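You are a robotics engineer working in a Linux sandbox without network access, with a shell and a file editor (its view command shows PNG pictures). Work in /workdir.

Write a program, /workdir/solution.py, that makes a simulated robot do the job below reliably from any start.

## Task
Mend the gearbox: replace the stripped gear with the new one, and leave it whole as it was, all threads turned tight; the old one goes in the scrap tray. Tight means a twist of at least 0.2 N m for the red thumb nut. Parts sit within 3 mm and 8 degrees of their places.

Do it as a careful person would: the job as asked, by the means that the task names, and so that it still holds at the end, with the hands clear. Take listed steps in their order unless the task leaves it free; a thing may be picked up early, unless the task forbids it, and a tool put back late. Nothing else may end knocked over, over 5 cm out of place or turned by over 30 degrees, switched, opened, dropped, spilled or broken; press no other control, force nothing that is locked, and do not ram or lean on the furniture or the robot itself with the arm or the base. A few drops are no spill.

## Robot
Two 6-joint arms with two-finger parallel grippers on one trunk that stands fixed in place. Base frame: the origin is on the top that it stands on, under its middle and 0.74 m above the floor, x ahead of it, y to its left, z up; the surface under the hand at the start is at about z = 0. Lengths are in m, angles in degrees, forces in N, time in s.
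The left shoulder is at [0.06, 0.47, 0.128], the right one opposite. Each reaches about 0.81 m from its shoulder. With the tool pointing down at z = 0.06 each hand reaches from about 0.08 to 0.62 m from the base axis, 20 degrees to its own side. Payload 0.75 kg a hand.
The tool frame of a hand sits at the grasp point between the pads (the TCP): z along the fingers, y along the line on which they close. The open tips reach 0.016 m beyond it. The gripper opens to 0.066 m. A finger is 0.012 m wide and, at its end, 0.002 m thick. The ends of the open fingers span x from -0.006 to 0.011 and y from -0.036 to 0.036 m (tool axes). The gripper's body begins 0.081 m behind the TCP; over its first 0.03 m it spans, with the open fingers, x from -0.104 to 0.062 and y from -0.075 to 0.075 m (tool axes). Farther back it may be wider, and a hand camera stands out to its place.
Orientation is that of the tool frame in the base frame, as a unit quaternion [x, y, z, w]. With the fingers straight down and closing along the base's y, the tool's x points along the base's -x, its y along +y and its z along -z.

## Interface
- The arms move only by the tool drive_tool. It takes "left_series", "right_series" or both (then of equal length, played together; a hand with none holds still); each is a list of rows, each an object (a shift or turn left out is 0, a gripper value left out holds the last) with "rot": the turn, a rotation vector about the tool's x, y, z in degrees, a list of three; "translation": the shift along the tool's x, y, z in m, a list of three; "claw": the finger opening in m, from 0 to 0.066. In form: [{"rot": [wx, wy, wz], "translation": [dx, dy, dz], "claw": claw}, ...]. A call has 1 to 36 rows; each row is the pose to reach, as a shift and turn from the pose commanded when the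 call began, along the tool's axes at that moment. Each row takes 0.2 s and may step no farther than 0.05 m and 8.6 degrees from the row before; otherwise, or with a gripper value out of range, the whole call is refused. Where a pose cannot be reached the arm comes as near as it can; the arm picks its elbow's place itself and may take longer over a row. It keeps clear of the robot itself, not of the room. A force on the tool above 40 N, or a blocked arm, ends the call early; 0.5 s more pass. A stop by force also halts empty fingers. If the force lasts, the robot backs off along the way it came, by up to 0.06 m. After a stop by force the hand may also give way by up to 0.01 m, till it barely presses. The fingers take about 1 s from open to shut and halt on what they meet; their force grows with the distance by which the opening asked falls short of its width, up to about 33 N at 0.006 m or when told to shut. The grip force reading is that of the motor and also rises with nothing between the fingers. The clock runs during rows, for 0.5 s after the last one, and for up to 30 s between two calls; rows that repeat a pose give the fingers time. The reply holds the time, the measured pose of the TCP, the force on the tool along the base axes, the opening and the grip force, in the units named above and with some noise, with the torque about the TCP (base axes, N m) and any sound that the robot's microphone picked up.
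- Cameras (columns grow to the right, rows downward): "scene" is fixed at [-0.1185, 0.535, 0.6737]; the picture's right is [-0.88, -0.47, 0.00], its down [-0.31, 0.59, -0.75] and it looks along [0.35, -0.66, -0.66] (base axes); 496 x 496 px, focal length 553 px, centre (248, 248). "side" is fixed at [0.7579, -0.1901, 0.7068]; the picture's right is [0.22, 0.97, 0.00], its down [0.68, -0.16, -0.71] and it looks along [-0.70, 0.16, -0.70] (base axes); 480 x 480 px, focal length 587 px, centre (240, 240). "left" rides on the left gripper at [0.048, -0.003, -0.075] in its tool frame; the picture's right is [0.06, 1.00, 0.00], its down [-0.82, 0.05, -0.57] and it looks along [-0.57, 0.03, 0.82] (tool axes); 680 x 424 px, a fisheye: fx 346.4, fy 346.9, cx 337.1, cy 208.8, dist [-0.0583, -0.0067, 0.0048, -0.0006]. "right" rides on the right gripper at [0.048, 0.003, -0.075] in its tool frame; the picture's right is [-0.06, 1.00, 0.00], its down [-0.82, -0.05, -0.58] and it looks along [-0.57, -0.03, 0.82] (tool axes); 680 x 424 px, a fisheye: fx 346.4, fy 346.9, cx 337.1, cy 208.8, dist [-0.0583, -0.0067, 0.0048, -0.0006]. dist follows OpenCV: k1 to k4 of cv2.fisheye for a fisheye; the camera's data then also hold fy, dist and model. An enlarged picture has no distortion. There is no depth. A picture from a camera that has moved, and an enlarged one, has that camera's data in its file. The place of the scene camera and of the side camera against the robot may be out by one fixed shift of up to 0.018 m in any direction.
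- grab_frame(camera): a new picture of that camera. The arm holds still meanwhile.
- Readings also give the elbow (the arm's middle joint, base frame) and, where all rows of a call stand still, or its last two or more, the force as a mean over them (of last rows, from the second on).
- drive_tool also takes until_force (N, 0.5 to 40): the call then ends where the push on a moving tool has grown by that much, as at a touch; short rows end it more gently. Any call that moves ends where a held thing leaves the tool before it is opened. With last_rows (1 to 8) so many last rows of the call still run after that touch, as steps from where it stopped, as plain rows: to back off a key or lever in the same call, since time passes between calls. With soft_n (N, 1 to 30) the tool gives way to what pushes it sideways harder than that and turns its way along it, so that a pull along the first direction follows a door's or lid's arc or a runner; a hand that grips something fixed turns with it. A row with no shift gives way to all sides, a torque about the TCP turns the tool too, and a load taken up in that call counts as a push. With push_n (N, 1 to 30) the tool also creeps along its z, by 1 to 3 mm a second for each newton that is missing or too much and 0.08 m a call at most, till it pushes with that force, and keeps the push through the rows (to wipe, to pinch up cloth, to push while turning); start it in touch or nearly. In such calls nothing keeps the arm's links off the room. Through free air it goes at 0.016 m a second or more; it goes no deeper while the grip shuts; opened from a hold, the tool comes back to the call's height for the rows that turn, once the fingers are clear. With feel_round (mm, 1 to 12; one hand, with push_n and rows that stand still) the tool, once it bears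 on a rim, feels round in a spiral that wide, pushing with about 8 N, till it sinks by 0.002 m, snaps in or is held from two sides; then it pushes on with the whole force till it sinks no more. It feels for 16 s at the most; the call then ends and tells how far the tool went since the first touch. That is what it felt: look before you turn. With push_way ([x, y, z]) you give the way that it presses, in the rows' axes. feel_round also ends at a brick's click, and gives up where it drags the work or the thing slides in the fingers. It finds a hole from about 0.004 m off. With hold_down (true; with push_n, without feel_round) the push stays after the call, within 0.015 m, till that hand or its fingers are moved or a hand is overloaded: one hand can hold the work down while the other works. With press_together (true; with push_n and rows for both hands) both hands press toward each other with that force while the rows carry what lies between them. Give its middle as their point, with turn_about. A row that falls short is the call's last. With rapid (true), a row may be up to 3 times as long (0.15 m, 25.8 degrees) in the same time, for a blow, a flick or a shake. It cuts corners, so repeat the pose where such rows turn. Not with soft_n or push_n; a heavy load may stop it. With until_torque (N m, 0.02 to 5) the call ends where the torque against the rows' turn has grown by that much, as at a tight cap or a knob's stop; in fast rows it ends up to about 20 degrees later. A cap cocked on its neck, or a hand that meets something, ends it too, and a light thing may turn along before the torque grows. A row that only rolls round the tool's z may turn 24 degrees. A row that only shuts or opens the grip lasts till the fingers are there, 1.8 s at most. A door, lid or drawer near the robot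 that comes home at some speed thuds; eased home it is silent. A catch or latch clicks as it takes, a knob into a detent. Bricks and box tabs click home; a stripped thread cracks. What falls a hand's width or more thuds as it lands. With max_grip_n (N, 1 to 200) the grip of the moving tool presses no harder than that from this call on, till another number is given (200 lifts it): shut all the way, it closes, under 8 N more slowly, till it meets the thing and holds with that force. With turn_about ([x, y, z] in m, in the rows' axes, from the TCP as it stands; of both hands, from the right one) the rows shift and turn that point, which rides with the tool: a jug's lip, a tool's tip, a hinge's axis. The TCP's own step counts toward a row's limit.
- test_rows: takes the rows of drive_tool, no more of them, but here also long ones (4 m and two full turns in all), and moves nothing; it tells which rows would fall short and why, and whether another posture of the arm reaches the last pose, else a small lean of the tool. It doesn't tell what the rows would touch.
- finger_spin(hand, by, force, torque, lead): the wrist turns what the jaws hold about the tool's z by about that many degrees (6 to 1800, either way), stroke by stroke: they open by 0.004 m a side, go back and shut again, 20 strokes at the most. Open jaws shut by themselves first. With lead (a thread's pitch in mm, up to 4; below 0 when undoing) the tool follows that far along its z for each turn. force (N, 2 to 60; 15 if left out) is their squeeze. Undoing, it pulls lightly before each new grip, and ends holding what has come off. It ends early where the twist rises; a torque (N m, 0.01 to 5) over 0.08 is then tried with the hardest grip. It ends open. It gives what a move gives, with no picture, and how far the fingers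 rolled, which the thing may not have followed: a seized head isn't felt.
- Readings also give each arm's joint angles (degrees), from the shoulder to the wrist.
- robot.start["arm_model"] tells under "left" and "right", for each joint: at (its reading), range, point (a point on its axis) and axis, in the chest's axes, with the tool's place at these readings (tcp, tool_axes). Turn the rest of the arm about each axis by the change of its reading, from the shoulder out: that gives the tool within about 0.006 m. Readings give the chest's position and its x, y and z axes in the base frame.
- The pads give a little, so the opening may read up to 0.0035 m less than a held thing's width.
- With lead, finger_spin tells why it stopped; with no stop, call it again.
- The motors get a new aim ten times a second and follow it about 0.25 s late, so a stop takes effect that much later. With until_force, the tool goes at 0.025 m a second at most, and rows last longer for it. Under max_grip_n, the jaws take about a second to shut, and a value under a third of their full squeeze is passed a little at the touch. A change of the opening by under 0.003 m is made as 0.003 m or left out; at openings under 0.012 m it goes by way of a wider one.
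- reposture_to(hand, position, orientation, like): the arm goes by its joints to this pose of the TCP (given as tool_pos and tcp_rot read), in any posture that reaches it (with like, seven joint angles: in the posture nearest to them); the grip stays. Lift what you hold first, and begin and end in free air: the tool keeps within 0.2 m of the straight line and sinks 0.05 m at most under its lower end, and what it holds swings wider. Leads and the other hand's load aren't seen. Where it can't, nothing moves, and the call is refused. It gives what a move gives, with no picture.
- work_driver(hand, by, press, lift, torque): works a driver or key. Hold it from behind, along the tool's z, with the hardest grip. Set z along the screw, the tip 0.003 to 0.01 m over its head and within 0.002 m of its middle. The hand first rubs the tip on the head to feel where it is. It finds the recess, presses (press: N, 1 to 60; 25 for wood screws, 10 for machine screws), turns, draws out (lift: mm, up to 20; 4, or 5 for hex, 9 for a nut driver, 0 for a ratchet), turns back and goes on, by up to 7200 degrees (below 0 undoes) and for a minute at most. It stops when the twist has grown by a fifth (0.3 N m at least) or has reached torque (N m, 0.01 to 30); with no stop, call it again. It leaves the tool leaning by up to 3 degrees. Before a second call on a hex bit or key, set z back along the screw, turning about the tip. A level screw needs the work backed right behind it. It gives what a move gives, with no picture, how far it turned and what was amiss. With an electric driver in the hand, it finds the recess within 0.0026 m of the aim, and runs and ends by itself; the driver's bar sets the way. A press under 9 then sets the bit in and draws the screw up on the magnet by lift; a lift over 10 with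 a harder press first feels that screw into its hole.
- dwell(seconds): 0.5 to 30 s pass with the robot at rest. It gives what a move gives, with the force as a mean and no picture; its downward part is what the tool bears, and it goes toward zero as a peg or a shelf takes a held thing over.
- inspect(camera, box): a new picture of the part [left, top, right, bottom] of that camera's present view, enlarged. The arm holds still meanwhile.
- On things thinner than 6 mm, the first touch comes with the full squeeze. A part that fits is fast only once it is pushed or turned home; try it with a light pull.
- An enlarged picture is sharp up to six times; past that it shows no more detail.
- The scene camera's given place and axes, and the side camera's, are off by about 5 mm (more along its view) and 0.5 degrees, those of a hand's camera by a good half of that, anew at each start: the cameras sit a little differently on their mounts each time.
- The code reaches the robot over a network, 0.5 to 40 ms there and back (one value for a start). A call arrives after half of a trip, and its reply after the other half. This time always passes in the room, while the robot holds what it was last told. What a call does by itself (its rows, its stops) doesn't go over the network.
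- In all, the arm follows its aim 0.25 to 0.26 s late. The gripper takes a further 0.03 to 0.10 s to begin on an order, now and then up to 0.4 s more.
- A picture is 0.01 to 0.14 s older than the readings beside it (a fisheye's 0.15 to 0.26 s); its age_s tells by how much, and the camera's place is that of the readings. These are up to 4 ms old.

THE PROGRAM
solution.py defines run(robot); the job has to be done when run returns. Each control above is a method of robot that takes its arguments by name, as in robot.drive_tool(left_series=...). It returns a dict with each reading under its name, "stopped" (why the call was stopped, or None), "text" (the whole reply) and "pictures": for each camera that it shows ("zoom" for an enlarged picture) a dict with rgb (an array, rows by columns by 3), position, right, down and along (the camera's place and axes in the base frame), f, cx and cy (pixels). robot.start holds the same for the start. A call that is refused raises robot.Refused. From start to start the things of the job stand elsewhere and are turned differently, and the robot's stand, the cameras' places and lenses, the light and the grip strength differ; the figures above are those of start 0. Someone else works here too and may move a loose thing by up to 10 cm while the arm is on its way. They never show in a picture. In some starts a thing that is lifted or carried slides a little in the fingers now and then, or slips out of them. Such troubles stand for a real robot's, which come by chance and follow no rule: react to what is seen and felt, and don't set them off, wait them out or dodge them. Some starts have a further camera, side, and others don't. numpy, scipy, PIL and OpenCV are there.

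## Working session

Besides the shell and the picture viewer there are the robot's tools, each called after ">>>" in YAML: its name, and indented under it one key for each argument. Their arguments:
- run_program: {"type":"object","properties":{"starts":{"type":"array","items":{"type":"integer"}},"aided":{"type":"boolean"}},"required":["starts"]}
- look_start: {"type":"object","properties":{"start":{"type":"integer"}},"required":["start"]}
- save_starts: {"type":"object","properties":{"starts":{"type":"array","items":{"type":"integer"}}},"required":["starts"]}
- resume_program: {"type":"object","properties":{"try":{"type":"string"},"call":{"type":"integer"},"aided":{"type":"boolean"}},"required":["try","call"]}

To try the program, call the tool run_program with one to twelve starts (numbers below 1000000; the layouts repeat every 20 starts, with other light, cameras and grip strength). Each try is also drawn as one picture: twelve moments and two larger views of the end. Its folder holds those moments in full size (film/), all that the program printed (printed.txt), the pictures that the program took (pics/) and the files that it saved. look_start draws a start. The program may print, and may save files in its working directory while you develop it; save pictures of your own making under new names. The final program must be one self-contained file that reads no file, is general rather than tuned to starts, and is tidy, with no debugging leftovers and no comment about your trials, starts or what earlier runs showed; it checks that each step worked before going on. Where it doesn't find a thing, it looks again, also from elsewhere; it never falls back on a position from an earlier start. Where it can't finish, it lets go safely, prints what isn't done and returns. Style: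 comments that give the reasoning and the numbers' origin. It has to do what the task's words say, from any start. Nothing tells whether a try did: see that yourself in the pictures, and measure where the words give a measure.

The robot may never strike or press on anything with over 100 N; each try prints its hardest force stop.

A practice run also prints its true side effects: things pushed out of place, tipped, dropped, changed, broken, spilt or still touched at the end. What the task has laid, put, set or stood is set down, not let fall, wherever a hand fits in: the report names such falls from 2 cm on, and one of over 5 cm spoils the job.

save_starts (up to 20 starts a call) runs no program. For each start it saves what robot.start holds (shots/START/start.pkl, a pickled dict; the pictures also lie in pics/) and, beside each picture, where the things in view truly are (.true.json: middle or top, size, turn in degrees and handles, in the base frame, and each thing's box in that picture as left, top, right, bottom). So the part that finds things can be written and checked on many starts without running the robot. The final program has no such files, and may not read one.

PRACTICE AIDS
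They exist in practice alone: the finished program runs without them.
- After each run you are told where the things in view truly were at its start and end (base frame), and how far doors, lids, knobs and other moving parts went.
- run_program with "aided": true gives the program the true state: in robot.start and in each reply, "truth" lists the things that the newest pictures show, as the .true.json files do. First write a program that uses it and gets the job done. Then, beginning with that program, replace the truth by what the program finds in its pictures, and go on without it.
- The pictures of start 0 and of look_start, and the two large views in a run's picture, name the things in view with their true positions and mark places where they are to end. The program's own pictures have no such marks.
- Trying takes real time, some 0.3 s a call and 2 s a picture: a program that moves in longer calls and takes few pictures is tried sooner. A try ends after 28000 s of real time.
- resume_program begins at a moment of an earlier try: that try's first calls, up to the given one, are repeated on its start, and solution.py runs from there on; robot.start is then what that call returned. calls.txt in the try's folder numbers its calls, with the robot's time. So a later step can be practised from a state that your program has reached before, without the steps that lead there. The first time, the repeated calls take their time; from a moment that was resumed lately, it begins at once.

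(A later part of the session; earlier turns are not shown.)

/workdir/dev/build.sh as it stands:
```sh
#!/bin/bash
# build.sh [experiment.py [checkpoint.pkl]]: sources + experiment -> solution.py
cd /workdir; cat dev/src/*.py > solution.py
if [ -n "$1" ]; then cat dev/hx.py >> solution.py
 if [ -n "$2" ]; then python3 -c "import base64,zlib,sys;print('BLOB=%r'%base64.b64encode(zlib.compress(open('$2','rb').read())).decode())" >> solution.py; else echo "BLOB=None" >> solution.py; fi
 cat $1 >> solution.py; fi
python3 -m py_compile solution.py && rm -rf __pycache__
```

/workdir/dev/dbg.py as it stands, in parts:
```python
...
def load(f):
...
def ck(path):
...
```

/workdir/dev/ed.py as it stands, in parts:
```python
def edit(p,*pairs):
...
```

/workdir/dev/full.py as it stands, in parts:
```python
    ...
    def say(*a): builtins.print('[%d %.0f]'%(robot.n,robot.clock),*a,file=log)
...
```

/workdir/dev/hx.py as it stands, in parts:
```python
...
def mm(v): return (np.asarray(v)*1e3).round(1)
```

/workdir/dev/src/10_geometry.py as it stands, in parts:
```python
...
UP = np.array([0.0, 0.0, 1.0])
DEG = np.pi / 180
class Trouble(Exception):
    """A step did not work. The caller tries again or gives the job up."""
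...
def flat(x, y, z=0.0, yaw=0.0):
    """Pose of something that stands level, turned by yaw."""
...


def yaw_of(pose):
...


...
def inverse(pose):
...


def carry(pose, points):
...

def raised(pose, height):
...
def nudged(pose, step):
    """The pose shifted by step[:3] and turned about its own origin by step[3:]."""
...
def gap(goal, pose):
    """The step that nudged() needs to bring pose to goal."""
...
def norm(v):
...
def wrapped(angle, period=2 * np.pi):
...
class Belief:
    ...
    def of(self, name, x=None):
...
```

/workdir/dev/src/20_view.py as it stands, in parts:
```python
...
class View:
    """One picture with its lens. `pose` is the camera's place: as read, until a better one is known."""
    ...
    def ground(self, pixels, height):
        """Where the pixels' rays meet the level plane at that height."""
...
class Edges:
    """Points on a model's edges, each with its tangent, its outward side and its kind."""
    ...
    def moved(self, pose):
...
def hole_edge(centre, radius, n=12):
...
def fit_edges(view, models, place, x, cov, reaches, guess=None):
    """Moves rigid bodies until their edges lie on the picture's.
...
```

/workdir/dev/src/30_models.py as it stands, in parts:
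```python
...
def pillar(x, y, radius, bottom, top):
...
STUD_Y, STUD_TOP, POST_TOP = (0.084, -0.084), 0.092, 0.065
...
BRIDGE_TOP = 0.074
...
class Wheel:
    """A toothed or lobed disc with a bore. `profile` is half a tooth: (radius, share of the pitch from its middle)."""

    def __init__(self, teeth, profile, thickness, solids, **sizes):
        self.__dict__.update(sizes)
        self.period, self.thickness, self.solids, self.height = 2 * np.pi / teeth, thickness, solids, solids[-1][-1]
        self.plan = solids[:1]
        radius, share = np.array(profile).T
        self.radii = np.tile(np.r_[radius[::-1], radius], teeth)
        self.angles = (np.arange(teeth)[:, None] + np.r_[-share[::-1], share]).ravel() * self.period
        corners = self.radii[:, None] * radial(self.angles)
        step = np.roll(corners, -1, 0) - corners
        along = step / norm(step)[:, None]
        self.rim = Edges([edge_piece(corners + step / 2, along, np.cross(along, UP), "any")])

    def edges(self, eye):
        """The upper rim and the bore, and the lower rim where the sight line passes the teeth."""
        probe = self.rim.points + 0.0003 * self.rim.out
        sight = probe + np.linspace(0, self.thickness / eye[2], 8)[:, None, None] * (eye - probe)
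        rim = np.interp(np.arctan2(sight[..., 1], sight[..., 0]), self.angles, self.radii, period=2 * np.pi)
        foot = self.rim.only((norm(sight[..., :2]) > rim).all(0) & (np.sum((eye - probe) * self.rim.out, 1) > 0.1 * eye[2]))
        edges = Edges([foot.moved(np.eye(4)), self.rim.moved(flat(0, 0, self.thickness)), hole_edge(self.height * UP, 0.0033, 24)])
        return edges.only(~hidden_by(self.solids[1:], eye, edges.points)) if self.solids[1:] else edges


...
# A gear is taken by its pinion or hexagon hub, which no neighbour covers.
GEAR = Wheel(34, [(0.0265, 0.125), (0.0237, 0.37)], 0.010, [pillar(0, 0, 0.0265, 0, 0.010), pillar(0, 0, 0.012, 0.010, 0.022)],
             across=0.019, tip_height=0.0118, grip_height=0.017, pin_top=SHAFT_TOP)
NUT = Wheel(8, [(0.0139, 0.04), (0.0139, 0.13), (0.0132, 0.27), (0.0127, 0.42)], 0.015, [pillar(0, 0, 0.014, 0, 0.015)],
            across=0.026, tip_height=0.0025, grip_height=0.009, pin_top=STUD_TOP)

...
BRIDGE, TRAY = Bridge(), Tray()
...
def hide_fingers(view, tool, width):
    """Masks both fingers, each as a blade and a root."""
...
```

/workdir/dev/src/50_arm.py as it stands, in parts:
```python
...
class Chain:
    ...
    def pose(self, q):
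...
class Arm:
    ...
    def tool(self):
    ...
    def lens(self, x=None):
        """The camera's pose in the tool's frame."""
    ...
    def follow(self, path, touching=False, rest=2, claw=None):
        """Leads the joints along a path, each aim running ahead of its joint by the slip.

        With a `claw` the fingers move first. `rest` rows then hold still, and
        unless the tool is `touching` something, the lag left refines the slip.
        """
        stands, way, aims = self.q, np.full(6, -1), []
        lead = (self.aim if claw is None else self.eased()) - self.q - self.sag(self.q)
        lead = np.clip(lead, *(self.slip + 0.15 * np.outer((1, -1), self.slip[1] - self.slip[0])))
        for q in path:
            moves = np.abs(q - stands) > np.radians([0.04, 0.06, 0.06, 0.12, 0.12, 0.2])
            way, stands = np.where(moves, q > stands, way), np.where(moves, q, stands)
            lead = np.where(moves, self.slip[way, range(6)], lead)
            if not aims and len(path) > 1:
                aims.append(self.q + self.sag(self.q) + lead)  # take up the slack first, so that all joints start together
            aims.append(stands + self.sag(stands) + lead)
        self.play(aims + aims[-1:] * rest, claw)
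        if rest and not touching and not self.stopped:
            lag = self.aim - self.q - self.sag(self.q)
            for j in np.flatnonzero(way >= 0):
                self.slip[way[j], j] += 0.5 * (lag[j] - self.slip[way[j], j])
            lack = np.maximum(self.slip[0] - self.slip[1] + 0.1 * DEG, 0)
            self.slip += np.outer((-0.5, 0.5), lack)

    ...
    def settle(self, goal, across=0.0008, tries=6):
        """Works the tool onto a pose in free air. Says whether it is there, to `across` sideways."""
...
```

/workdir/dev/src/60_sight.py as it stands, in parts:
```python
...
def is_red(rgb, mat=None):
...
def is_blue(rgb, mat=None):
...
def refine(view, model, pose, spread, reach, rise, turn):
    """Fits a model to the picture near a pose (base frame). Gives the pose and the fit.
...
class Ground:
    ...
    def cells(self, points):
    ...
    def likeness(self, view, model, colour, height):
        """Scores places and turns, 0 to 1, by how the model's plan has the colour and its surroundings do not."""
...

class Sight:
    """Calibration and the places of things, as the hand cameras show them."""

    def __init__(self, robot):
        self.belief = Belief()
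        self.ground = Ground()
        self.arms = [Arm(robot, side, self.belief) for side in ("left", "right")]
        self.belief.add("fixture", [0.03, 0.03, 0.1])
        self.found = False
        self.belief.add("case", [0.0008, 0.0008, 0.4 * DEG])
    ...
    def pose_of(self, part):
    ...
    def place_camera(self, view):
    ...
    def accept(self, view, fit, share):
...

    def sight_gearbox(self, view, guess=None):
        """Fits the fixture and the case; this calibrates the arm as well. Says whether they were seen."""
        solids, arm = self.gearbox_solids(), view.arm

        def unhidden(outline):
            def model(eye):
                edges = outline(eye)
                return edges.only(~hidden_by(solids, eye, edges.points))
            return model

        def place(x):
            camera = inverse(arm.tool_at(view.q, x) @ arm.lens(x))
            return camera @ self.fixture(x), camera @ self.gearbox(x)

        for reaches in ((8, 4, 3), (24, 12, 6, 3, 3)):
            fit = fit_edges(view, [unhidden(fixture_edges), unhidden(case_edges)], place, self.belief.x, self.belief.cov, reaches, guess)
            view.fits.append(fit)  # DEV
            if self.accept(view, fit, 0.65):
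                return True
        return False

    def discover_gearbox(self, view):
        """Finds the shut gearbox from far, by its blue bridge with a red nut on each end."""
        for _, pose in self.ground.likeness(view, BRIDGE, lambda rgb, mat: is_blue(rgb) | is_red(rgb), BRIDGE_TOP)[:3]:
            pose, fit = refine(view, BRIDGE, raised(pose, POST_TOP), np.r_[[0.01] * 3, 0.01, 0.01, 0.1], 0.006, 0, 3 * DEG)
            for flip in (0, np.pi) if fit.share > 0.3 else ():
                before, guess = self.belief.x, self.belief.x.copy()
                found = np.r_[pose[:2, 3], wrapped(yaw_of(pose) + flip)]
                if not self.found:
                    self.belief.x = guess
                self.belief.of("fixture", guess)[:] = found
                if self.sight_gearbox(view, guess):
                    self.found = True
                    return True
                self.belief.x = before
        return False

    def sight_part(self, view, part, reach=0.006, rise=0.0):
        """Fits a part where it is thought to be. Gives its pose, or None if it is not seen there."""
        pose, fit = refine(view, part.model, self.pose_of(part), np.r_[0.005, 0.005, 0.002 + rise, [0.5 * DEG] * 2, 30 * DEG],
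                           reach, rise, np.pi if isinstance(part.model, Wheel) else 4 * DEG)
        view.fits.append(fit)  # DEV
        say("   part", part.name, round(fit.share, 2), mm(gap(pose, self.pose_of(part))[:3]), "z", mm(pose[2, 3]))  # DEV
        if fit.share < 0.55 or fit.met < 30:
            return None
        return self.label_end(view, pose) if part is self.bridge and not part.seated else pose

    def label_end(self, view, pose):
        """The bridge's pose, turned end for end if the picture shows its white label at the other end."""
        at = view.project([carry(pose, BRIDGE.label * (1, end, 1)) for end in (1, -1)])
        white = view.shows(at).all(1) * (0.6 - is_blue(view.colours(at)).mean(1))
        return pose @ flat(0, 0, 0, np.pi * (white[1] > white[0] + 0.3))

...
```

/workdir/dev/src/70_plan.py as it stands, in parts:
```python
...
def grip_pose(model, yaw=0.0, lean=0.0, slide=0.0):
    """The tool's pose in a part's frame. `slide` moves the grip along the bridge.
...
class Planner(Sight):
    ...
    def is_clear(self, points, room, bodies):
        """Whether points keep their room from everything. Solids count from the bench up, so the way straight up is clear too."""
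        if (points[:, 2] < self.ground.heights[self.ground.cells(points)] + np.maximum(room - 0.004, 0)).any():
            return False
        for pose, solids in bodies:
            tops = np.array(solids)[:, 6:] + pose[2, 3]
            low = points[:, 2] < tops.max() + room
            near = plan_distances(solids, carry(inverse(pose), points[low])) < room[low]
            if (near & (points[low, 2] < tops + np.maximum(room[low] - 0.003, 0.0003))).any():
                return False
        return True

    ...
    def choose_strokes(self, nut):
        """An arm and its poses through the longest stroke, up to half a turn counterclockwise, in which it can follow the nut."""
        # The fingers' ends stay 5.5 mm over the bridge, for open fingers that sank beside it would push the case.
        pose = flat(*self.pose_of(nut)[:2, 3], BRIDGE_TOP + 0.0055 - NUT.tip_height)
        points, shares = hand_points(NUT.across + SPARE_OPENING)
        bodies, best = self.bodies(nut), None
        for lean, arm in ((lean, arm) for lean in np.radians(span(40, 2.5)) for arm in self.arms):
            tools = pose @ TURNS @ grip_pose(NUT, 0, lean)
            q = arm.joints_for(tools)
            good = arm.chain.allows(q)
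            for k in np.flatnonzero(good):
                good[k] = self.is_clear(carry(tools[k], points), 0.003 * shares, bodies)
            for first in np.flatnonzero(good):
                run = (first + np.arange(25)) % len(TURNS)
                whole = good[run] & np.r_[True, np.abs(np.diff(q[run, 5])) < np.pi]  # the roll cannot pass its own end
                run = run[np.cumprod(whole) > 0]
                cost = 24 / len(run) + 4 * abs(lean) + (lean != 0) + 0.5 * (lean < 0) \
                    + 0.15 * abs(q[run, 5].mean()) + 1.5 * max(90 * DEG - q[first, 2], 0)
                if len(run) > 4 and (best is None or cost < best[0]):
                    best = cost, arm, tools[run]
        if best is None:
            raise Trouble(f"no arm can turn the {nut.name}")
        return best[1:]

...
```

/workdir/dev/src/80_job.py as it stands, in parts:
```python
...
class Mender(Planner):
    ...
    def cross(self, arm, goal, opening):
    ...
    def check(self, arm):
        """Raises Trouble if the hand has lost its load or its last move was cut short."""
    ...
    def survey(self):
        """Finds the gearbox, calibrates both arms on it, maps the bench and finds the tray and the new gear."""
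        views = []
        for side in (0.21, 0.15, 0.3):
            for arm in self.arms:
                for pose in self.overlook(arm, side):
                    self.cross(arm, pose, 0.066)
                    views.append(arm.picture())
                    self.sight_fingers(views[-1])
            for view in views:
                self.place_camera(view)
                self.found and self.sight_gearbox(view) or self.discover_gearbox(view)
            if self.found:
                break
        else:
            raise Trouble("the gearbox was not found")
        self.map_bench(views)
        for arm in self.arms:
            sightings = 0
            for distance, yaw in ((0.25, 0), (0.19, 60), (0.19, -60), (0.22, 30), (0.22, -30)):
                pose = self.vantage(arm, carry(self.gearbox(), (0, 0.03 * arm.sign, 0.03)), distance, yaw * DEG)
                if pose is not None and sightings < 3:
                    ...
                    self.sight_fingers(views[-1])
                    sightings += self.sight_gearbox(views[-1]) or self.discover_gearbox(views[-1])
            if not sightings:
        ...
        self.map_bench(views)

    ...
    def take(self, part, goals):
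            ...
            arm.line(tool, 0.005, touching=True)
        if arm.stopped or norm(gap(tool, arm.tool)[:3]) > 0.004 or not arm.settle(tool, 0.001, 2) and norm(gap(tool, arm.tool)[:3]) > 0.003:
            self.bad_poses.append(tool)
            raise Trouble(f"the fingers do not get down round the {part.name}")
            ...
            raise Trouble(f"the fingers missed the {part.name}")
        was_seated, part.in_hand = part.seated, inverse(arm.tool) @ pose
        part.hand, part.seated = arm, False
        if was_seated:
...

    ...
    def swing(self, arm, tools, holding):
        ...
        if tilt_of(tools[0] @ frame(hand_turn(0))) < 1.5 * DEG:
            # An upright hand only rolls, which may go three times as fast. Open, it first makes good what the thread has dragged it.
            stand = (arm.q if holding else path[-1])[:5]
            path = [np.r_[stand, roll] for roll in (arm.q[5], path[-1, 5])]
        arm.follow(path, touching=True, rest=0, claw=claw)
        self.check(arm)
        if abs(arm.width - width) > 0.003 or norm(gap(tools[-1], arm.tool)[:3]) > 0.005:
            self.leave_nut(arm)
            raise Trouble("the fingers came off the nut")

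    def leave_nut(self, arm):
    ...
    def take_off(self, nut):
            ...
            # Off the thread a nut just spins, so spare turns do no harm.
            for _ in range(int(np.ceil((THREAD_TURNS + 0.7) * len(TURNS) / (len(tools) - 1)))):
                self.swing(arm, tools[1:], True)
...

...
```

View /tmp/m.png

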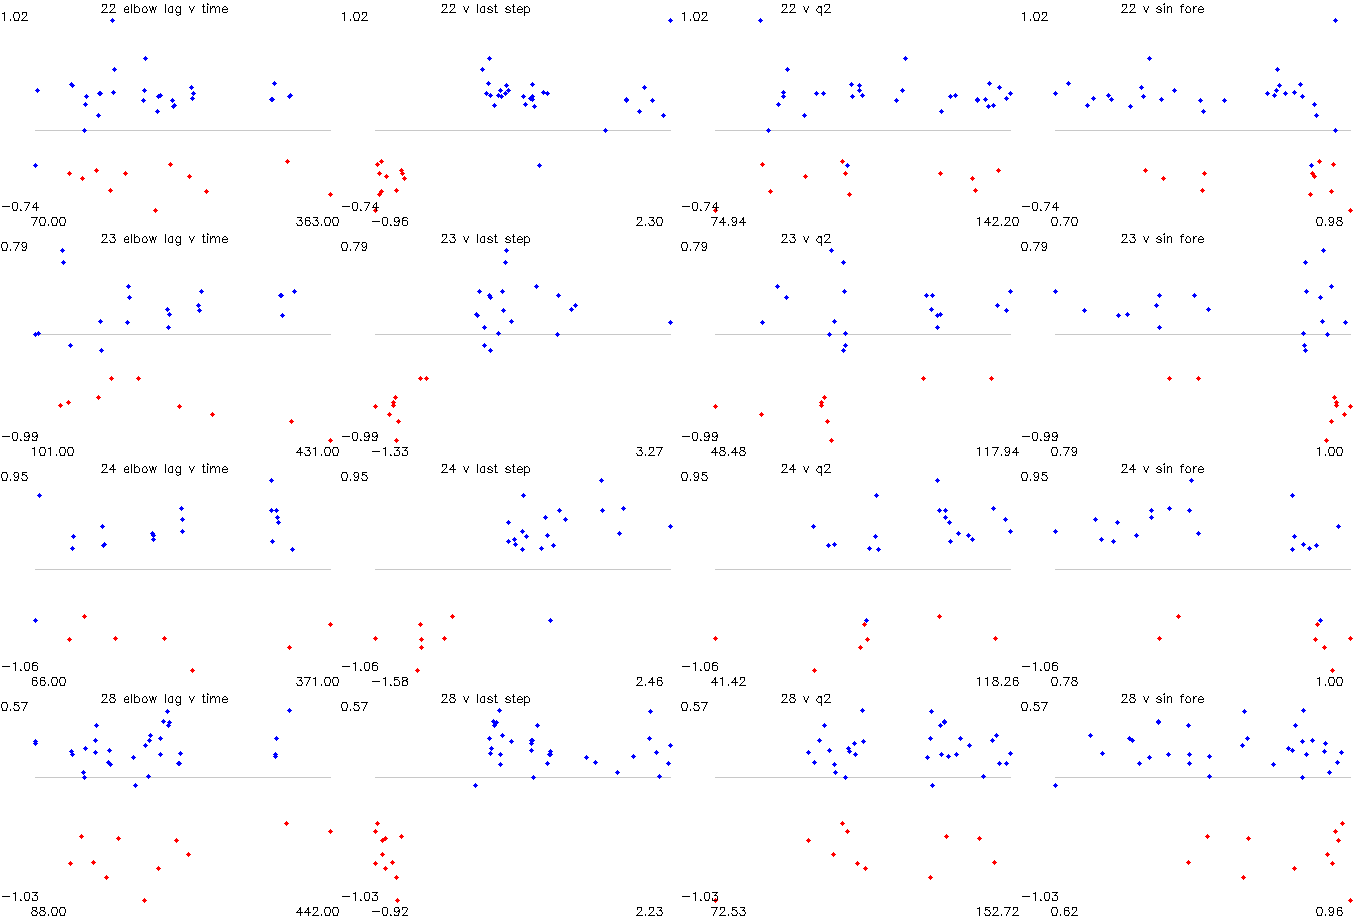

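```bash
cd /workdir; for s in 22 23 24 28; do echo == $s; grep -E "twist|straddle|CK 1[0-9]" runs/030_start$s/log.txt | awk '/twist/{printf "%s:%s ", $4,$5; next}{print ""; print}' | grep -v "^$" | tail -8 | cut -c1-900; done; grep -h -E "load" runs/030_start*/log.txt | awk '{print $4,$5,$6,$7,$8,$9,$10,$11,$12,$13,$14,$15}' | head -60
```

```text
== 22
[335 651] CK 11 call 335 t 650.6
[360 691] straddle first nut None
180.0:0.0 360.0:0.0 540.0:-0.02 720.0:0.01 900.0:-0.03 1080.0:-0.03 1260.0:-0.01 1440.0:-0.03 1620.0:0.0 1800.0:-0.03 1980.0:-0.03 2002.5:-0.01 2025.0:-0.03 2047.5:0.04 2070.0:-0.04 2092.5:-0.01 2115.0:-0.03 2137.5:-0.04 2160.0:0.0 2182.5:0.01 2205.0:-0.03 2227.5:0.05 2250.0:0.29 2257.5:0.39 
[408 798] CK 12 call 408 t 797.7
[432 836] straddle second nut None
180.0:0.01 360.0:-0.02 540.0:-0.03 720.0:-0.01 900.0:-0.03 1080.0:-0.1 1260.0:-0.04 1440.0:-0.04 1620.0:0.05 1800.0:-0.07 1980.0:0.02 2002.5:0.01 2025.0:0.01 2047.5:0.04 2070.0:-0.02 2092.5:0.04 2115.0:0.04 2137.5:-0.02 2160.0:0.01 2182.5:0.06 2205.0:0.21 2212.5:0.32 2220.0:0.42 
[478 941] CK 13 call 478 t 940.8
[479 945] CK 14 call 479 t 945.3
== 23
[420 899] CK 11 call 420 t 899.1
[442 931] straddle first nut None
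180.0:-0.03 360.0:-0.09 540.0:-0.05 720.0:-0.04 900.0:-0.03 1080.0:0.01 1260.0:0.01 1440.0:-0.05 1620.0:0.0 1800.0:-0.03 1980.0:-0.05 2002.5:-0.03 2025.0:-0.03 2047.5:-0.06 2070.0:-0.02 2092.5:-0.05 2115.0:-0.01 2137.5:0.01 2160.0:0.12 2167.5:0.17 2175.0:0.28 2182.5:0.36 
[487 1033] CK 12 call 487 t 1032.8
[507 1067] straddle second nut None
180.0:-0.02 360.0:-0.02 540.0:-0.1 720.0:-0.01 900.0:0.0 1080.0:-0.06 1260.0:-0.03 1440.0:-0.03 1620.0:0.04 1800.0:0.0 1980.0:-0.02 2002.5:-0.01 2025.0:-0.01 2047.5:-0.09 2070.0:-0.01 2092.5:-0.06 2115.0:0.01 2137.5:0.0 2160.0:-0.03 2182.5:-0.06 2205.0:-0.01 2227.5:0.1 2250.0:0.46 2257.5:0.49 
[554 1173] CK 13 call 554 t 1173.3
[556 1179] CK 14 call 556 t 1178.6
== 24
[342 680] CK 11 call 342 t 679.7
[367 715] straddle first nut None
180.0:-0.01 360.0:0.0 540.0:-0.04 720.0:-0.03 900.0:0.03 1080.0:-0.07 1260.0:0.01 1440.0:0.02 1620.0:-0.04 1800.0:-0.01 1980.0:0.0 2002.5:-0.01 2025.0:-0.04 2047.5:-0.07 2070.0:-0.08 2092.5:-0.01 2115.0:-0.03 2137.5:-0.01 2160.0:-0.05 2182.5:0.0 2205.0:0.01 2227.5:0.07 2250.0:0.36 2257.5:0.43 
[413 820] CK 12 call 413 t 819.8
[442 867] straddle second nut None
180.0:-0.02 360.0:0.01 540.0:-0.04 720.0:-0.02 900.0:-0.05 1080.0:-0.04 1260.0:0.04 1440.0:0.0 1620.0:0.0 1800.0:0.0 1980.0:0.0 2002.5:-0.02 2025.0:0.01 2047.5:-0.03 2070.0:-0.04 2092.5:0.0 2115.0:0.0 2137.5:0.01 2160.0:0.01 2182.5:-0.02 2205.0:0.02 2227.5:0.09 2250.0:0.33 2257.5:0.48 
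[488 972] CK 13 call 488 t 972.3
[490 977] CK 14 call 490 t 977.2
== 28
105.0:-0.08 210.0:0.0 315.0:0.01 420.0:0.0 525.0:0.05 630.0:-0.01 735.0:-0.02 840.0:0.03 945.0:0.0 1050.0:0.02 1155.0:0.01 1260.0:0.09 1365.0:0.0 1470.0:0.05 
[433 1086] straddle first nut None
22.5:-0.02 45.0:-0.01 67.5:-0.02 90.0:0.01 105.0:0.02 127.5:-0.05 150.0:-0.02 172.5:0.0 195.0:-0.02 210.0:0.01 232.5:0.0 255.0:0.0 277.5:0.04 300.0:0.02 315.0:0.03 337.5:-0.07 360.0:-0.01 382.5:0.0 405.0:0.09 420.0:-0.03 442.5:-0.08 465.0:0.0 487.5:0.02 510.0:0.01 525.0:-0.03 547.5:-0.05 570.0:-0.05 592.5:0.02 615.0:-0.02 630.0:-0.01 652.5:-0.02 675.0:0.0 697.5:0.06 720.0:0.25 727.5:0.32 735.0:0.28 742.5:0.36 
[489 1186] CK 12 call 489 t 1185.9
[512 1225] straddle second nut None
135.0:0.0 270.0:0.03 405.0:-0.04 540.0:-0.02 675.0:-0.06 810.0:-0.04 945.0:-0.05 1080.0:0.01 1215.0:-0.03 1350.0:-0.05 1485.0:-0.05 1620.0:-0.02 1755.0:0.03 1890.0:-0.01 1912.5:0.0 1935.0:0.05 1957.5:0.03 1980.0:-0.03 2002.5:-0.03 2025.0:-0.02 2047.5:0.06 2070.0:0.03 2092.5:0.06 2115.0:0.02 2137.5:-0.01 2160.0:-0.04 2182.5:0.09 2205.0:0.35 2212.5:0.37 
[568 1414] CK 13 call 568 t 1414.0
[569 1419] CK 14 call 569 t 1418.9
first nut 0.64 [-0.9 0.4 0.8] tilt 0.5 w 26.2  
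second nut 0.73 [-0.3 -0.2 1.1] tilt 1.3 w 25.9  
bridge 0.82 [ 1. 0.3 -0.3] tilt 0.1 w 29.4  
first nut 0.64 [-0.6 -0.2 -0.2] tilt 0.3 w 26.3  
second nut 0.75 [ 1.2 0.4 -1.3] tilt 1.0 w 26.3 
bridge 0.91 [ 0. -0. -0.] tilt 0.1 w 29.2  
output gear 0.95 [0.2 0.1 0.4] tilt 0.1 w 20.0  
middle gear 0.96 [-0.1 0.5 -0.7] tilt 0.2 w 20.0  
stripped gear 0.72 [ 0.4 -0.3 -0.2] tilt 0.2 w 19.6 
new gear 0.94 [-0.2 0.1 5.3] tilt 0.2 w 19.6  
middle gear 0.92 [ 0.2 -0.3 3.4] tilt 0.1 w 19.6 
output gear 0.92 [-0. 0.1 0.1] tilt 0.2 w 19.2  
bridge 0.9 [-0.1 0.3 0.2] tilt 0.3 w 29.2   
first nut 0.71 [-0.8 0. 1.5] tilt 1.4 w 26.3  
second nut 0.69 [ 0.6 -0.5 -0.3] tilt 0.4 w 26.3 
first nut 0.65 [-0.6 -0.2 -1.2] tilt 1.7 w 26.1  
second nut 0.74 [-0.1 0.3 0.1] tilt 0.3 w 26.1  
bridge 0.96 [ 0.1 -0.4 -0.1] tilt 0.2 w 29.3  
output gear 0.98 [ 0. -0. 0.1] tilt 0.3 w 19.9 
middle gear 0.95 [-0.2 -0.1 -0.4] tilt 0.1 w 19.9  
stripped gear 0.74 [-0.4 0.2 -0.1] tilt 0.6 w 19.5  
new gear 0.92 [-1.5 -0.3 -0.4] tilt 0.5 w 19.9  
middle gear 0.88 [-0.1 0.6 0.4] tilt 0.2 w 19.5  
output gear 0.88 [-0.6 0.2 0.3] tilt 0.4 w 19.9  
bridge 0.93 [ 0. -1. 3.8] tilt 0.3 w 29.3  
first nut 0.7 [-0.6 -0.5 0.8] tilt 0.7 w 26.1  
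second nut 0.69 [ 0.2 -0.2 -0.4] tilt 0.2 w 26.1 
first nut 0.69 [-0.6 -0.4 1.5] tilt 1.2 w 25.7  
second nut 0.6 [ 0.4 0.2 -1.1] tilt 0.6 w 26.1 
second nut 0.6 [ 0.4 0.2 -1.1] tilt 0.6 w 26.1 
bridge 0.96 [-0.1 0.4 -0.1] tilt 0.1 w 29.3   
output gear 0.97 [-0.3 -0.3 0.2] tilt 0.7 w 20.3  
middle gear 0.94 [ 0.1 0.3 -1.6] tilt 0.2 w 19.9 
stripped gear 0.7 [-0.2 -0.6 -1.3] tilt 0.4 w 19.9  
new gear 0.95 [-0.3 -0.3 0.5] tilt 0.2 w 19.9  
middle gear 0.88 [-0.3 0.5 -0.2] tilt 0.3 w 19.9  
output gear 0.92 [-0.4 0. 0.3] tilt 0.2 w 19.9  
bridge 0.94 [-0.4 1.7 0.3] tilt 0.4 w 29.3   
first nut 0.66 [-1. 0.7 1.2] tilt 1.1 w 26.1  
second nut 0.77 [ 0.1 -0.7 -0.3] tilt 0.3 w 26.1 
first nut 0.73 [-1.8 -0.1 2.1] tilt 0.3 w 26.4  
second nut 0.66 [ 0.2 -0.3 -0.8] tilt 0.4 w 26.2 
first nut 0.73 [-1.6 -0.1 2.2] tilt 0.6 w 26.5  
second nut 0.74 [-0.2 -0.6 -0.5] tilt 1.4 w 26.0  
bridge 0.94 [ 0.4 0.2 -0.1] tilt 0.3 w 29.5  
output gear 0.96 [-0.5 0.4 0.4] tilt 1.2 w 19.2  
middle gear 0.97 [-0.3 -0.2 -0.6] tilt 0.1 w 19.8  
stripped gear 0.77 [-0.4 -0.2 -1. ] tilt 0.6 w 19.8 
new gear 0.91 [-0.1 -0.1 0.3] tilt 0.3 w 19.5  
middle gear 0.94 [-0. -0.5 0.1] tilt 0.2 w 19.8  
output gear 0.92 [ 0.4 -0.4 0.1] tilt 0.9 w 19.0 
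bridge 0.94 [ 0.6 -0.8 0.3] tilt 0.1 w 29.3  
first nut 0.72 [0.3 0.2 0. ] tilt 0.9 w 26.0 
second nut 0.69 [-0.7 -0.1 0.6] tilt 0.6 w 26.0  
```

```bash
cd /workdir; cat > /tmp/a.py <<'E'
import cv2,numpy as np,re,glob
ims=[]
for d in sorted(glob.glob('runs/030_start2[2348]')):
    for l in open(d+'/log.txt'):
        m=re.match(r'\[(\d+) \d+\]\s+(part|load) (first|second) nut ([\d.]+)',l)
        if m and float(m.group(4))<0.70:
            im=cv2.imread(d+'/v%03d.jpg'%int(m.group(1)))
            c=cv2.resize(im[30:250,220:460],None,fx=1.4,fy=1.4,interpolation=cv2.INTER_CUBIC); cv2.putText(c,d[-2:]+' '+m.group(1)+' '+m.group(2)+' '+m.group(4),(5,15),0,.5,(0,255,255)); ims.append(c)
print(len(ims)); ims=ims[:12]
while len(ims)%4: ims.append(ims[0]*0)
cv2.imwrite('/tmp/m.png',np.vstack([np.hstack(ims[i:i+4]) for i in range(0,len(ims),4)]))
E
python3 /tmp/a.py
```

```text
22
```

View /tmp/m.png

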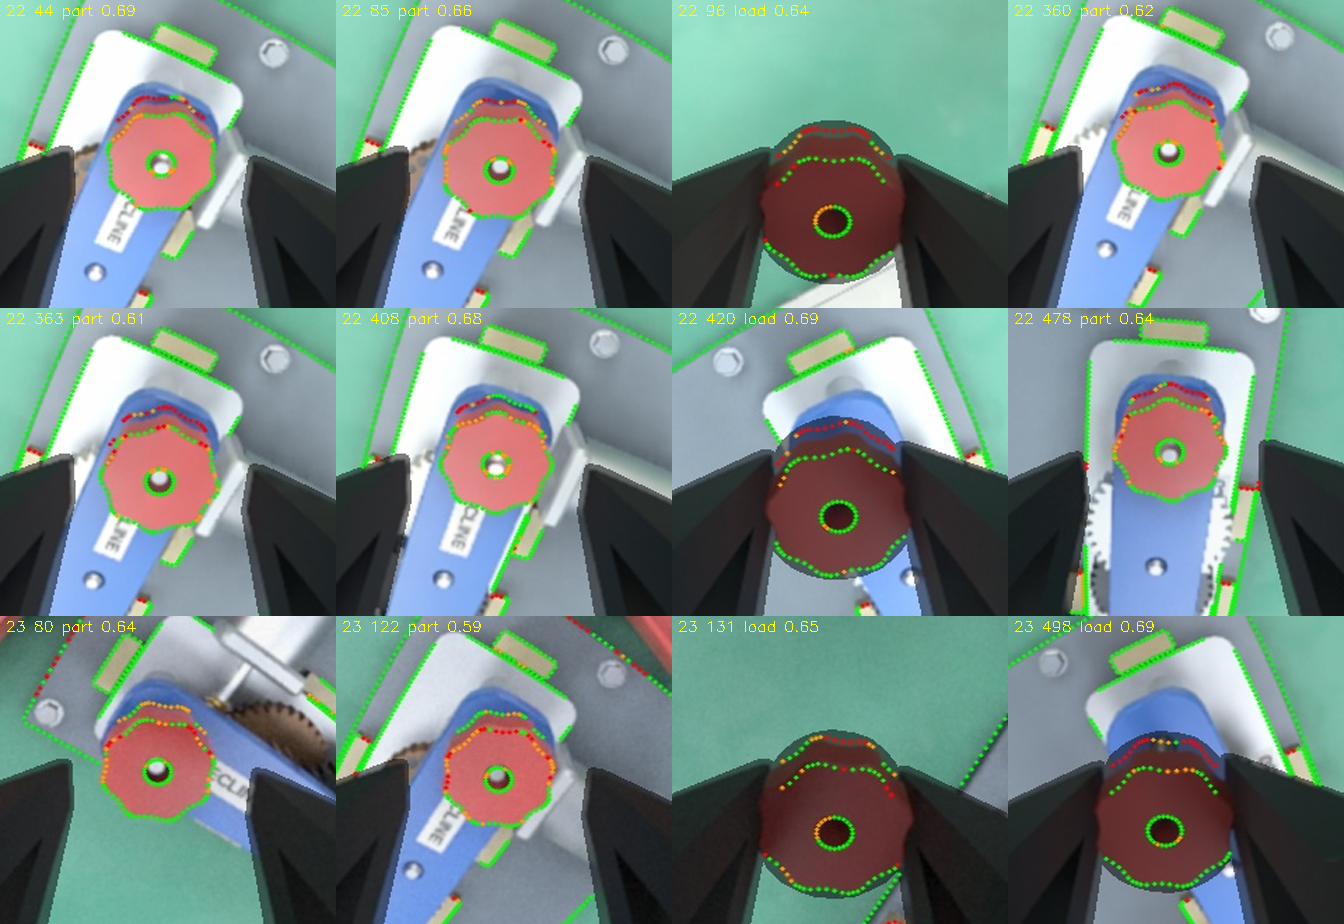

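```bash
cd /workdir; ls runs/030_start22/pics | head -5; cat > /tmp/a.py <<'E'
exec(open('/workdir/dev/dbg.py').read())
import re
rows=[]
for d in sorted(glob.glob('runs/030_start2[234]')):
    M=ck(d+'/ck_13.pkl')
    for l in open(d+'/log.txt'):
        m=re.match(r'\[(\d+) \d+\]\s+(load) (first|second) nut ([\d.]+)',l)
        if not m: continue
        f=glob.glob(d+'/pics/%03d_*.png'%int(m.group(1)))[0]; side='left' if 'left' in f else 'right'
        arm=[a for a in M.arms if a.side==side][0]
        v=View(load(f)); tool=v.pose@inverse(arm.lens()); hide_fingers(v,tool,0.026)
        out=[]
        for t in (0.008,0.009,0.010,0.011,0.012,0.013,0.015):
            W=Wheel(8,[(0.0139, 0.04), (0.0139, 0.13), (0.0132, 0.27), (0.0127, 0.42)],t,[pillar(0,0,0.014,0,t)])
            p,fit=refine(v,W,tool@inverse(grip_pose(NUT))@flat(0,0,0.015-t),np.r_[[0.003]*3,[2*DEG]*2,30*DEG],0.003,0.003,np.pi)
            out.append(round(fit.share,2))
        print(d[-2:],m.group(1),np.array(out))
E
python3 /tmp/a.py
```

```text
000_left.json
000_left.png
000_right.json
000_right.png
000_scene.jsonTraceback (most recent call last):
  File "/tmp/a.py", line 9, in <module>
    f=glob.glob(d+'/pics/%03d_*.png'%int(m.group(1)))[0]; side='left' if 'left' in f else 'right'
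      ~~~~~~~~~~~~~~~~~~~~~~~~~~~~~~~~~~~~~~~~~~~~~~~^^^
IndexError: list index out of range
```

```bash
cd /workdir; ls runs/030_start22/pics | grep png | tr '\n' ' ' | cut -c1-600; ls runs/030_start22/v*.jpg | wc -l; ls runs/030_start22/pics/*.png | wc -l
```

```text
000_left.png 000_right.png 000_scene.png 000_side.png 004_left.png 008_left.png 011_left.png 016_right.png 019_right.png 023_right.png 028_left.png 032_left.png 036_left.png 042_right.png 045_right.png 049_right.png 055_left.png 104_left.png 108_left.png 121_left.png 130_left.png 136_right.png 178_right.png 181_right.png 191_right.png 198_right.png 203_right.png 212_right.png 220_right.png 224_right.png 234_right.png 241_right.png 246_right.png 255_right.png 264_right.png 269_left.png 279_left.png 286_left.png 291_right.png 299_right.png 308_right.png 313_right.png 321_right.png 330_right.png 
56
60
```

```bash
cd /workdir; cat >> dev/dbg.py <<'E'
def picfile(d,n):
    vs=sorted(int(f[-7:-4]) for f in glob.glob(d+'/v*.jpg'))
    ps=sorted((f for f in glob.glob(d+'/pics/*.png') if '/000_' not in f),key=lambda f:int(f.split('/')[-1].split('_')[0]))
    return ps[len(ps)-len(vs)+vs.index(n)]
E
sed -i "s|f=glob.glob(d+'/pics/%03d_\*.png'%int(m.group(1)))\[0\]|f=picfile(d,int(m.group(1)))|" /tmp/a.py; python3 /tmp/a.py
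```

```text
22 96 [0.93 0.9  0.88 0.87 0.87 0.84 0.67]
22 157 [0.96 0.98 1.   0.94 0.83 0.74 0.73]
22 347 [0.93 0.94 0.88 0.92 0.72 0.76 0.71]
22 420 [0.94 0.92 0.9  0.88 0.76 0.61 0.69]
23 131 [0.97 0.99 0.96 0.82 0.85 0.79 0.79]
23 234 [0.83 0.94 0.97 0.97 0.91 0.8  0.74]
23 431 [0.95 1.   0.82 0.82 0.81 0.78 0.69]
23 498 [0.89 0.88 0.9  0.78 0.68 0.6  0.7 ]
24 93 [0.94 0.92 0.8  0.91 0.83 0.6  0.67]
24 156 [0.96 0.96 0.94 0.76 0.78 0.64 0.74]
24 156 [0.96 0.96 0.94 0.76 0.78 0.64 0.74]
24 358 [0.92 0.91 0.92 0.89 0.85 0.77 0.66]
24 432 [0.98 0.95 0.91 0.91 0.8  0.79 0.77]
```

```bash
cd /workdir/dev; cat ed.py; cat > /tmp/e.py <<'E'
exec(open('/workdir/dev/ed.py').read())
edit('src/30_models.py',
('''    """A toothed or lobed disc with a bore. `profile` is half a tooth: (radius, share of the pitch from its middle)."""

    def __init__(self, teeth, profile, thickness, solids, **sizes):
        self.__dict__.update(sizes)
        self.period, self.thickness, self.solids, self.height = 2 * np.pi / teeth, thickness, solids, solids[-1][-1]
''','''    """A toothed or lobed disc with a bore. Its teeth reach from the height `foot` up to `thickness`.

    `profile` is half a tooth: (radius, share of the pitch from its middle).
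    """

    def __init__(self, teeth, profile, foot, thickness, solids, **sizes):
        self.__dict__.update(sizes)
        self.period, self.foot, self.thickness = 2 * np.pi / teeth, foot, thickness
        self.solids, self.height = solids, solids[-1][-1]
'''),
('''        sight = probe + np.linspace(0, self.thickness / eye[2], 8)''','''        sight = probe + np.linspace(0, (self.thickness - self.foot) / eye[2], 8)'''),
('''Edges([foot.moved(np.eye(4)), self.rim.moved(flat(0, 0, self.thickness)), hole_edge(self.height * UP, 0.0033, 24)])''',
'''Edges([foot.moved(flat(0, 0, self.foot)), self.rim.moved(flat(0, 0, self.thickness)),
                       hole_edge(self.height * UP, 0.0033, 24)])'''),
('(0.0237, 0.37)], 0.010,','(0.0237, 0.37)], 0.0, 0.010,'),
('(0.0127, 0.42)], 0.015,','(0.0127, 0.42)], 0.006, 0.015,'),
('tip_height=0.0025, grip_height=0.009','tip_height=0.0025, grip_height=0.0105'))
edit('src/60_sight.py',
('''    def sight_gearbox(self, view, guess=None):
        """Fits the fixture and the case; this calibrates the arm as well. Says whether they were seen."""
        solids, arm''','''    def fit_gearbox(self, view, mean, guess, reaches):
        """Fits the fixture and the case; this calibrates the arm as well."""
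        solids, arm'''),
('''        for reaches in ((8, 4, 3), (24, 12, 6, 3, 3)):
            fit = fit_edges(view, [unhidden(fixture_edges), unhidden(case_edges)], place, self.belief.x, self.belief.cov, reaches, guess)
            view.fits.append(fit)  # DEV
            if self.accept(view, fit, 0.65):
                return True
        return False

    def discover_gearbox(self, view):
        """Finds the shut gearbox from far, by its blue bridge with a red nut on each end."""
        for _, pose in self.ground.likeness(view, BRIDGE, lambda rgb, mat: is_blue(rgb) | is_red(rgb), BRIDGE_TOP)[:3]:
            pose, fit = refine(view, BRIDGE, raised(pose, POST_TOP), np.r_[[0.01] * 3, 0.01, 0.01, 0.1], 0.006, 0, 3 * DEG)
            for flip in (0, np.pi) if fit.share > 0.3 else ():
                before, guess = self.belief.x, self.belief.x.copy()
                found = np.r_[pose[:2, 3], wrapped(yaw_of(pose) + flip)]
                if not self.found:
                    self.belief.x = guess
                self.belief.of("fixture", guess)[:] = found
                if self.sight_gearbox(view, guess):
                    self.found = True
                    return True
                self.belief.x = before
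        return False
''','''        fit = fit_edges(view, [unhidden(fixture_edges), unhidden(case_edges)], place, mean, self.belief.cov, reaches, guess)
        view.fits.append(fit)  # DEV
        return fit

    def sight_gearbox(self, view):
        """Says whether the gearbox was seen about where it is thought to be."""
        return any(self.accept(view, self.fit_gearbox(view, self.belief.x, None, reaches), 0.65) for reaches in (NEAR, FAR))

    def discover_gearbox(self, views):
        """Finds the shut gearbox anywhere in these pictures, by its blue bridge with a red nut on each end.

        The case looks alike from both ends and only its fixture does not, so
        both ways round are fitted and the best fit of all decides.
        """
        fits = []
        for view in views:
            for _, pose in self.ground.likeness(view, BRIDGE, lambda rgb, mat: is_blue(rgb) | is_red(rgb), BRIDGE_TOP)[:2]:
                pose, fit = refine(view, BRIDGE, raised(pose, POST_TOP), np.r_[[0.01] * 3, 0.01, 0.01, 0.1], 0.006, 0, 3 * DEG)
                for flip in (0, np.pi) if fit.share > 0.3 else ():
                    guess = self.belief.x.copy()
                    self.belief.of("fixture", guess)[:] = *pose[:2, 3], wrapped(yaw_of(pose) + flip)
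                    fits.append((view, self.fit_gearbox(view, self.belief.x if self.found else guess, guess, FAR)))
        say("   discover", [(round(f.share, 2), f.met) for _, f in fits])  # DEV
        seen = bool(fits) and self.accept(*max(fits, key=lambda find: find[1].met * find[1].share), 0.75)
        self.found |= seen
        return seen
'''),
('''class Sight:
''','''NEAR, FAR = (8, 4, 3), (24, 12, 6, 3, 3)  # search ranges in pixels, for a good and for a rough first guess


class Sight:
'''),
('''        if fit.share < 0.55 or fit.met < 30:
            return None
''','''        if fit.share < 0.55 or fit.met < 30:
            return None
        if part.seated and view.gearbox_seen and part is not self.bridge:
            # A picture gives a wheel's distance to 2.5 mm but its pin's place to 0.7 mm, so it slides along the line of sight to the pin.
            ray = carry(pose, part.model.thickness * UP) - view.pose[:3, 3]
            ray /= norm(ray)
            pose[:3, 3] += ray * (gap(self.pose_of(part), pose)[:2] @ ray[:2]) / (ray[:2] @ ray[:2] + (0.7 / 2.5) ** 2)
            say("      on pin", mm(gap(pose, self.pose_of(part))[:3]))  # DEV
'''))
edit('src/70_plan.py',
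('''        if (points[:, 2] < self.ground.heights[self.ground.cells(points)] + np.maximum(room - 0.004, 0)).any():
''','''        if (points[:, 2] < self.ground.heights[self.ground.cells(points)] + room - 0.005).any():  # only the fingers may brush the mat
'''),
('''        # The fingers' ends stay 5.5 mm over the bridge, for open fingers that sank beside it would push the case.
        pose = flat(*self.pose_of(nut)[:2, 3], BRIDGE_TOP + 0.0055 - NUT.tip_height)''',
'''        # The fingers' ends stay 6.5 mm over the bridge, for open fingers that sank beside it would push the case.
        pose = flat(*self.pose_of(nut)[:2, 3], BRIDGE_TOP + 0.0065 - NUT.tip_height)'''))
edit('src/50_arm.py',
('''        if rest and not touching and not self.stopped:''','''        if not touching and not self.stopped:'''),
('''        With a `claw` the fingers move first. `rest` rows then hold still, and
        unless the tool is `touching` something, the lag left refines the slip.''',
'''        With a `claw` the fingers move first. At the end `rest` rows hold still,
        and unless the tool is `touching` something, the lag left refines the slip.'''))
edit('src/80_job.py',
('''            for view in views:
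                self.place_camera(view)
                self.found and self.sight_gearbox(view) or self.discover_gearbox(view)
            if self.found:
                break
        else:
            raise Trouble("the gearbox was not found")
''','''            for view in views:
                self.place_camera(view)
            if self.discover_gearbox(views):
                break
        else:
            raise Trouble("the gearbox was not found")
        for view in views:
            self.place_camera(view)
            self.sight_gearbox(view) or self.discover_gearbox([view])
'''),
('self.discover_gearbox(views[-1])','self.discover_gearbox(views[-1:])'),
('''        if arm.stopped or norm(gap(tool, arm.tool)[:3]) > 0.004 or not arm.settle(tool, 0.001, 2) and norm(gap(tool, arm.tool)[:3]) > 0.003:
''','''        if norm(gap(tool, arm.tool)[:3]) < 0.005:
            arm.settle(tool, 0.001, 4)
        if arm.stopped or norm(gap(tool, arm.tool)[:3]) > 0.003:
'''),
('''        was_seated, part.in_hand = part.seated, inverse(arm.tool) @ pose
''','''        closing = arm.tool[:3, 1]
        pose = nudged(pose, np.r_[0, 0, 0, np.cross(closing, UP) * closing[2]])  # the pads square the part up between them
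        was_seated, part.in_hand = part.seated, inverse(arm.tool) @ pose
'''),
('''            # An upright hand only rolls, which may go three times as fast. Open, it first makes good what the thread has dragged it.
            stand = (arm.q if holding else path[-1])[:5]
            path = [np.r_[stand, roll] for roll in (arm.q[5], path[-1, 5])]
        arm.follow(path, touching=True, rest=0, claw=claw)
        self.check(arm)
        if abs(arm.width - width) > 0.003 or norm(gap(tools[-1], arm.tool)[:3]) > 0.005:
''','''            # An upright hand only rolls, which may go three times as fast. Open, it first makes good what the thread has dragged it.
            stand = (arm.q if holding or norm(gap(tools[-1], arm.tool)[:3]) < 0.0015 else path[-1])[:5]
            path = [np.r_[stand, roll] for roll in (arm.q[5], path[-1, 5])]
        arm.follow(path, touching=holding, rest=int(not holding), claw=claw)
        if not holding and norm(gap(tools[-1], arm.tool)[:3]) > 0.003:
            arm.settle(tools[-1], 0.0015, 3)
        self.check(arm)
        if abs(arm.width - width) > 0.003 or norm(gap(tools[-1], arm.tool)[:3]) > 0.006:
'''),
('THREAD_TURNS + 0.7) * len','THREAD_TURNS + 0.8) * len'))
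E
python3 /tmp/e.py; grep -n "rest=0" src/*.py
```

```text
def edit(p,*pairs):
    p='/workdir/dev/'+p; s=open(p).read()
    for a,b in pairs:
        assert s.count(a)==1,(p,a,s.count(a))
        s=s.replace(a,b)
    open(p,'w').write(s)
src/80_job.py:33:            arm.follow(up[1:], touching=True, rest=0)
src/80_job.py:208:        arm.line(raised(start, part.model.pin_top + 0.008 - part.seat[2, 3]), 0.004, touching=True, rest=0)
src/80_job.py:258:        arm.line(over(site[2, 3] + 0.012), 0.01, touching=True, rest=0)
```

```bash
cd /workdir/dev; cat > /tmp/e.py <<'E'
exec(open('/workdir/dev/ed.py').read())
edit('src/70_plan.py',
('''        if (points[:, 2] < self.ground.heights[self.ground.cells(points)] + room - 0.005).any():  # only the fingers may brush the mat
''','''        floor = self.ground.heights[self.ground.cells(points)] + np.maximum(room - 0.005, -0.001)  # the fingers may brush the mat
        if (points[:, 2] < floor).any():
'''))
E
python3 /tmp/e.py; cd ..; dev/build.sh /workdir/dev/full.py; grep -c "def run" solution.py
```

```text
1
```

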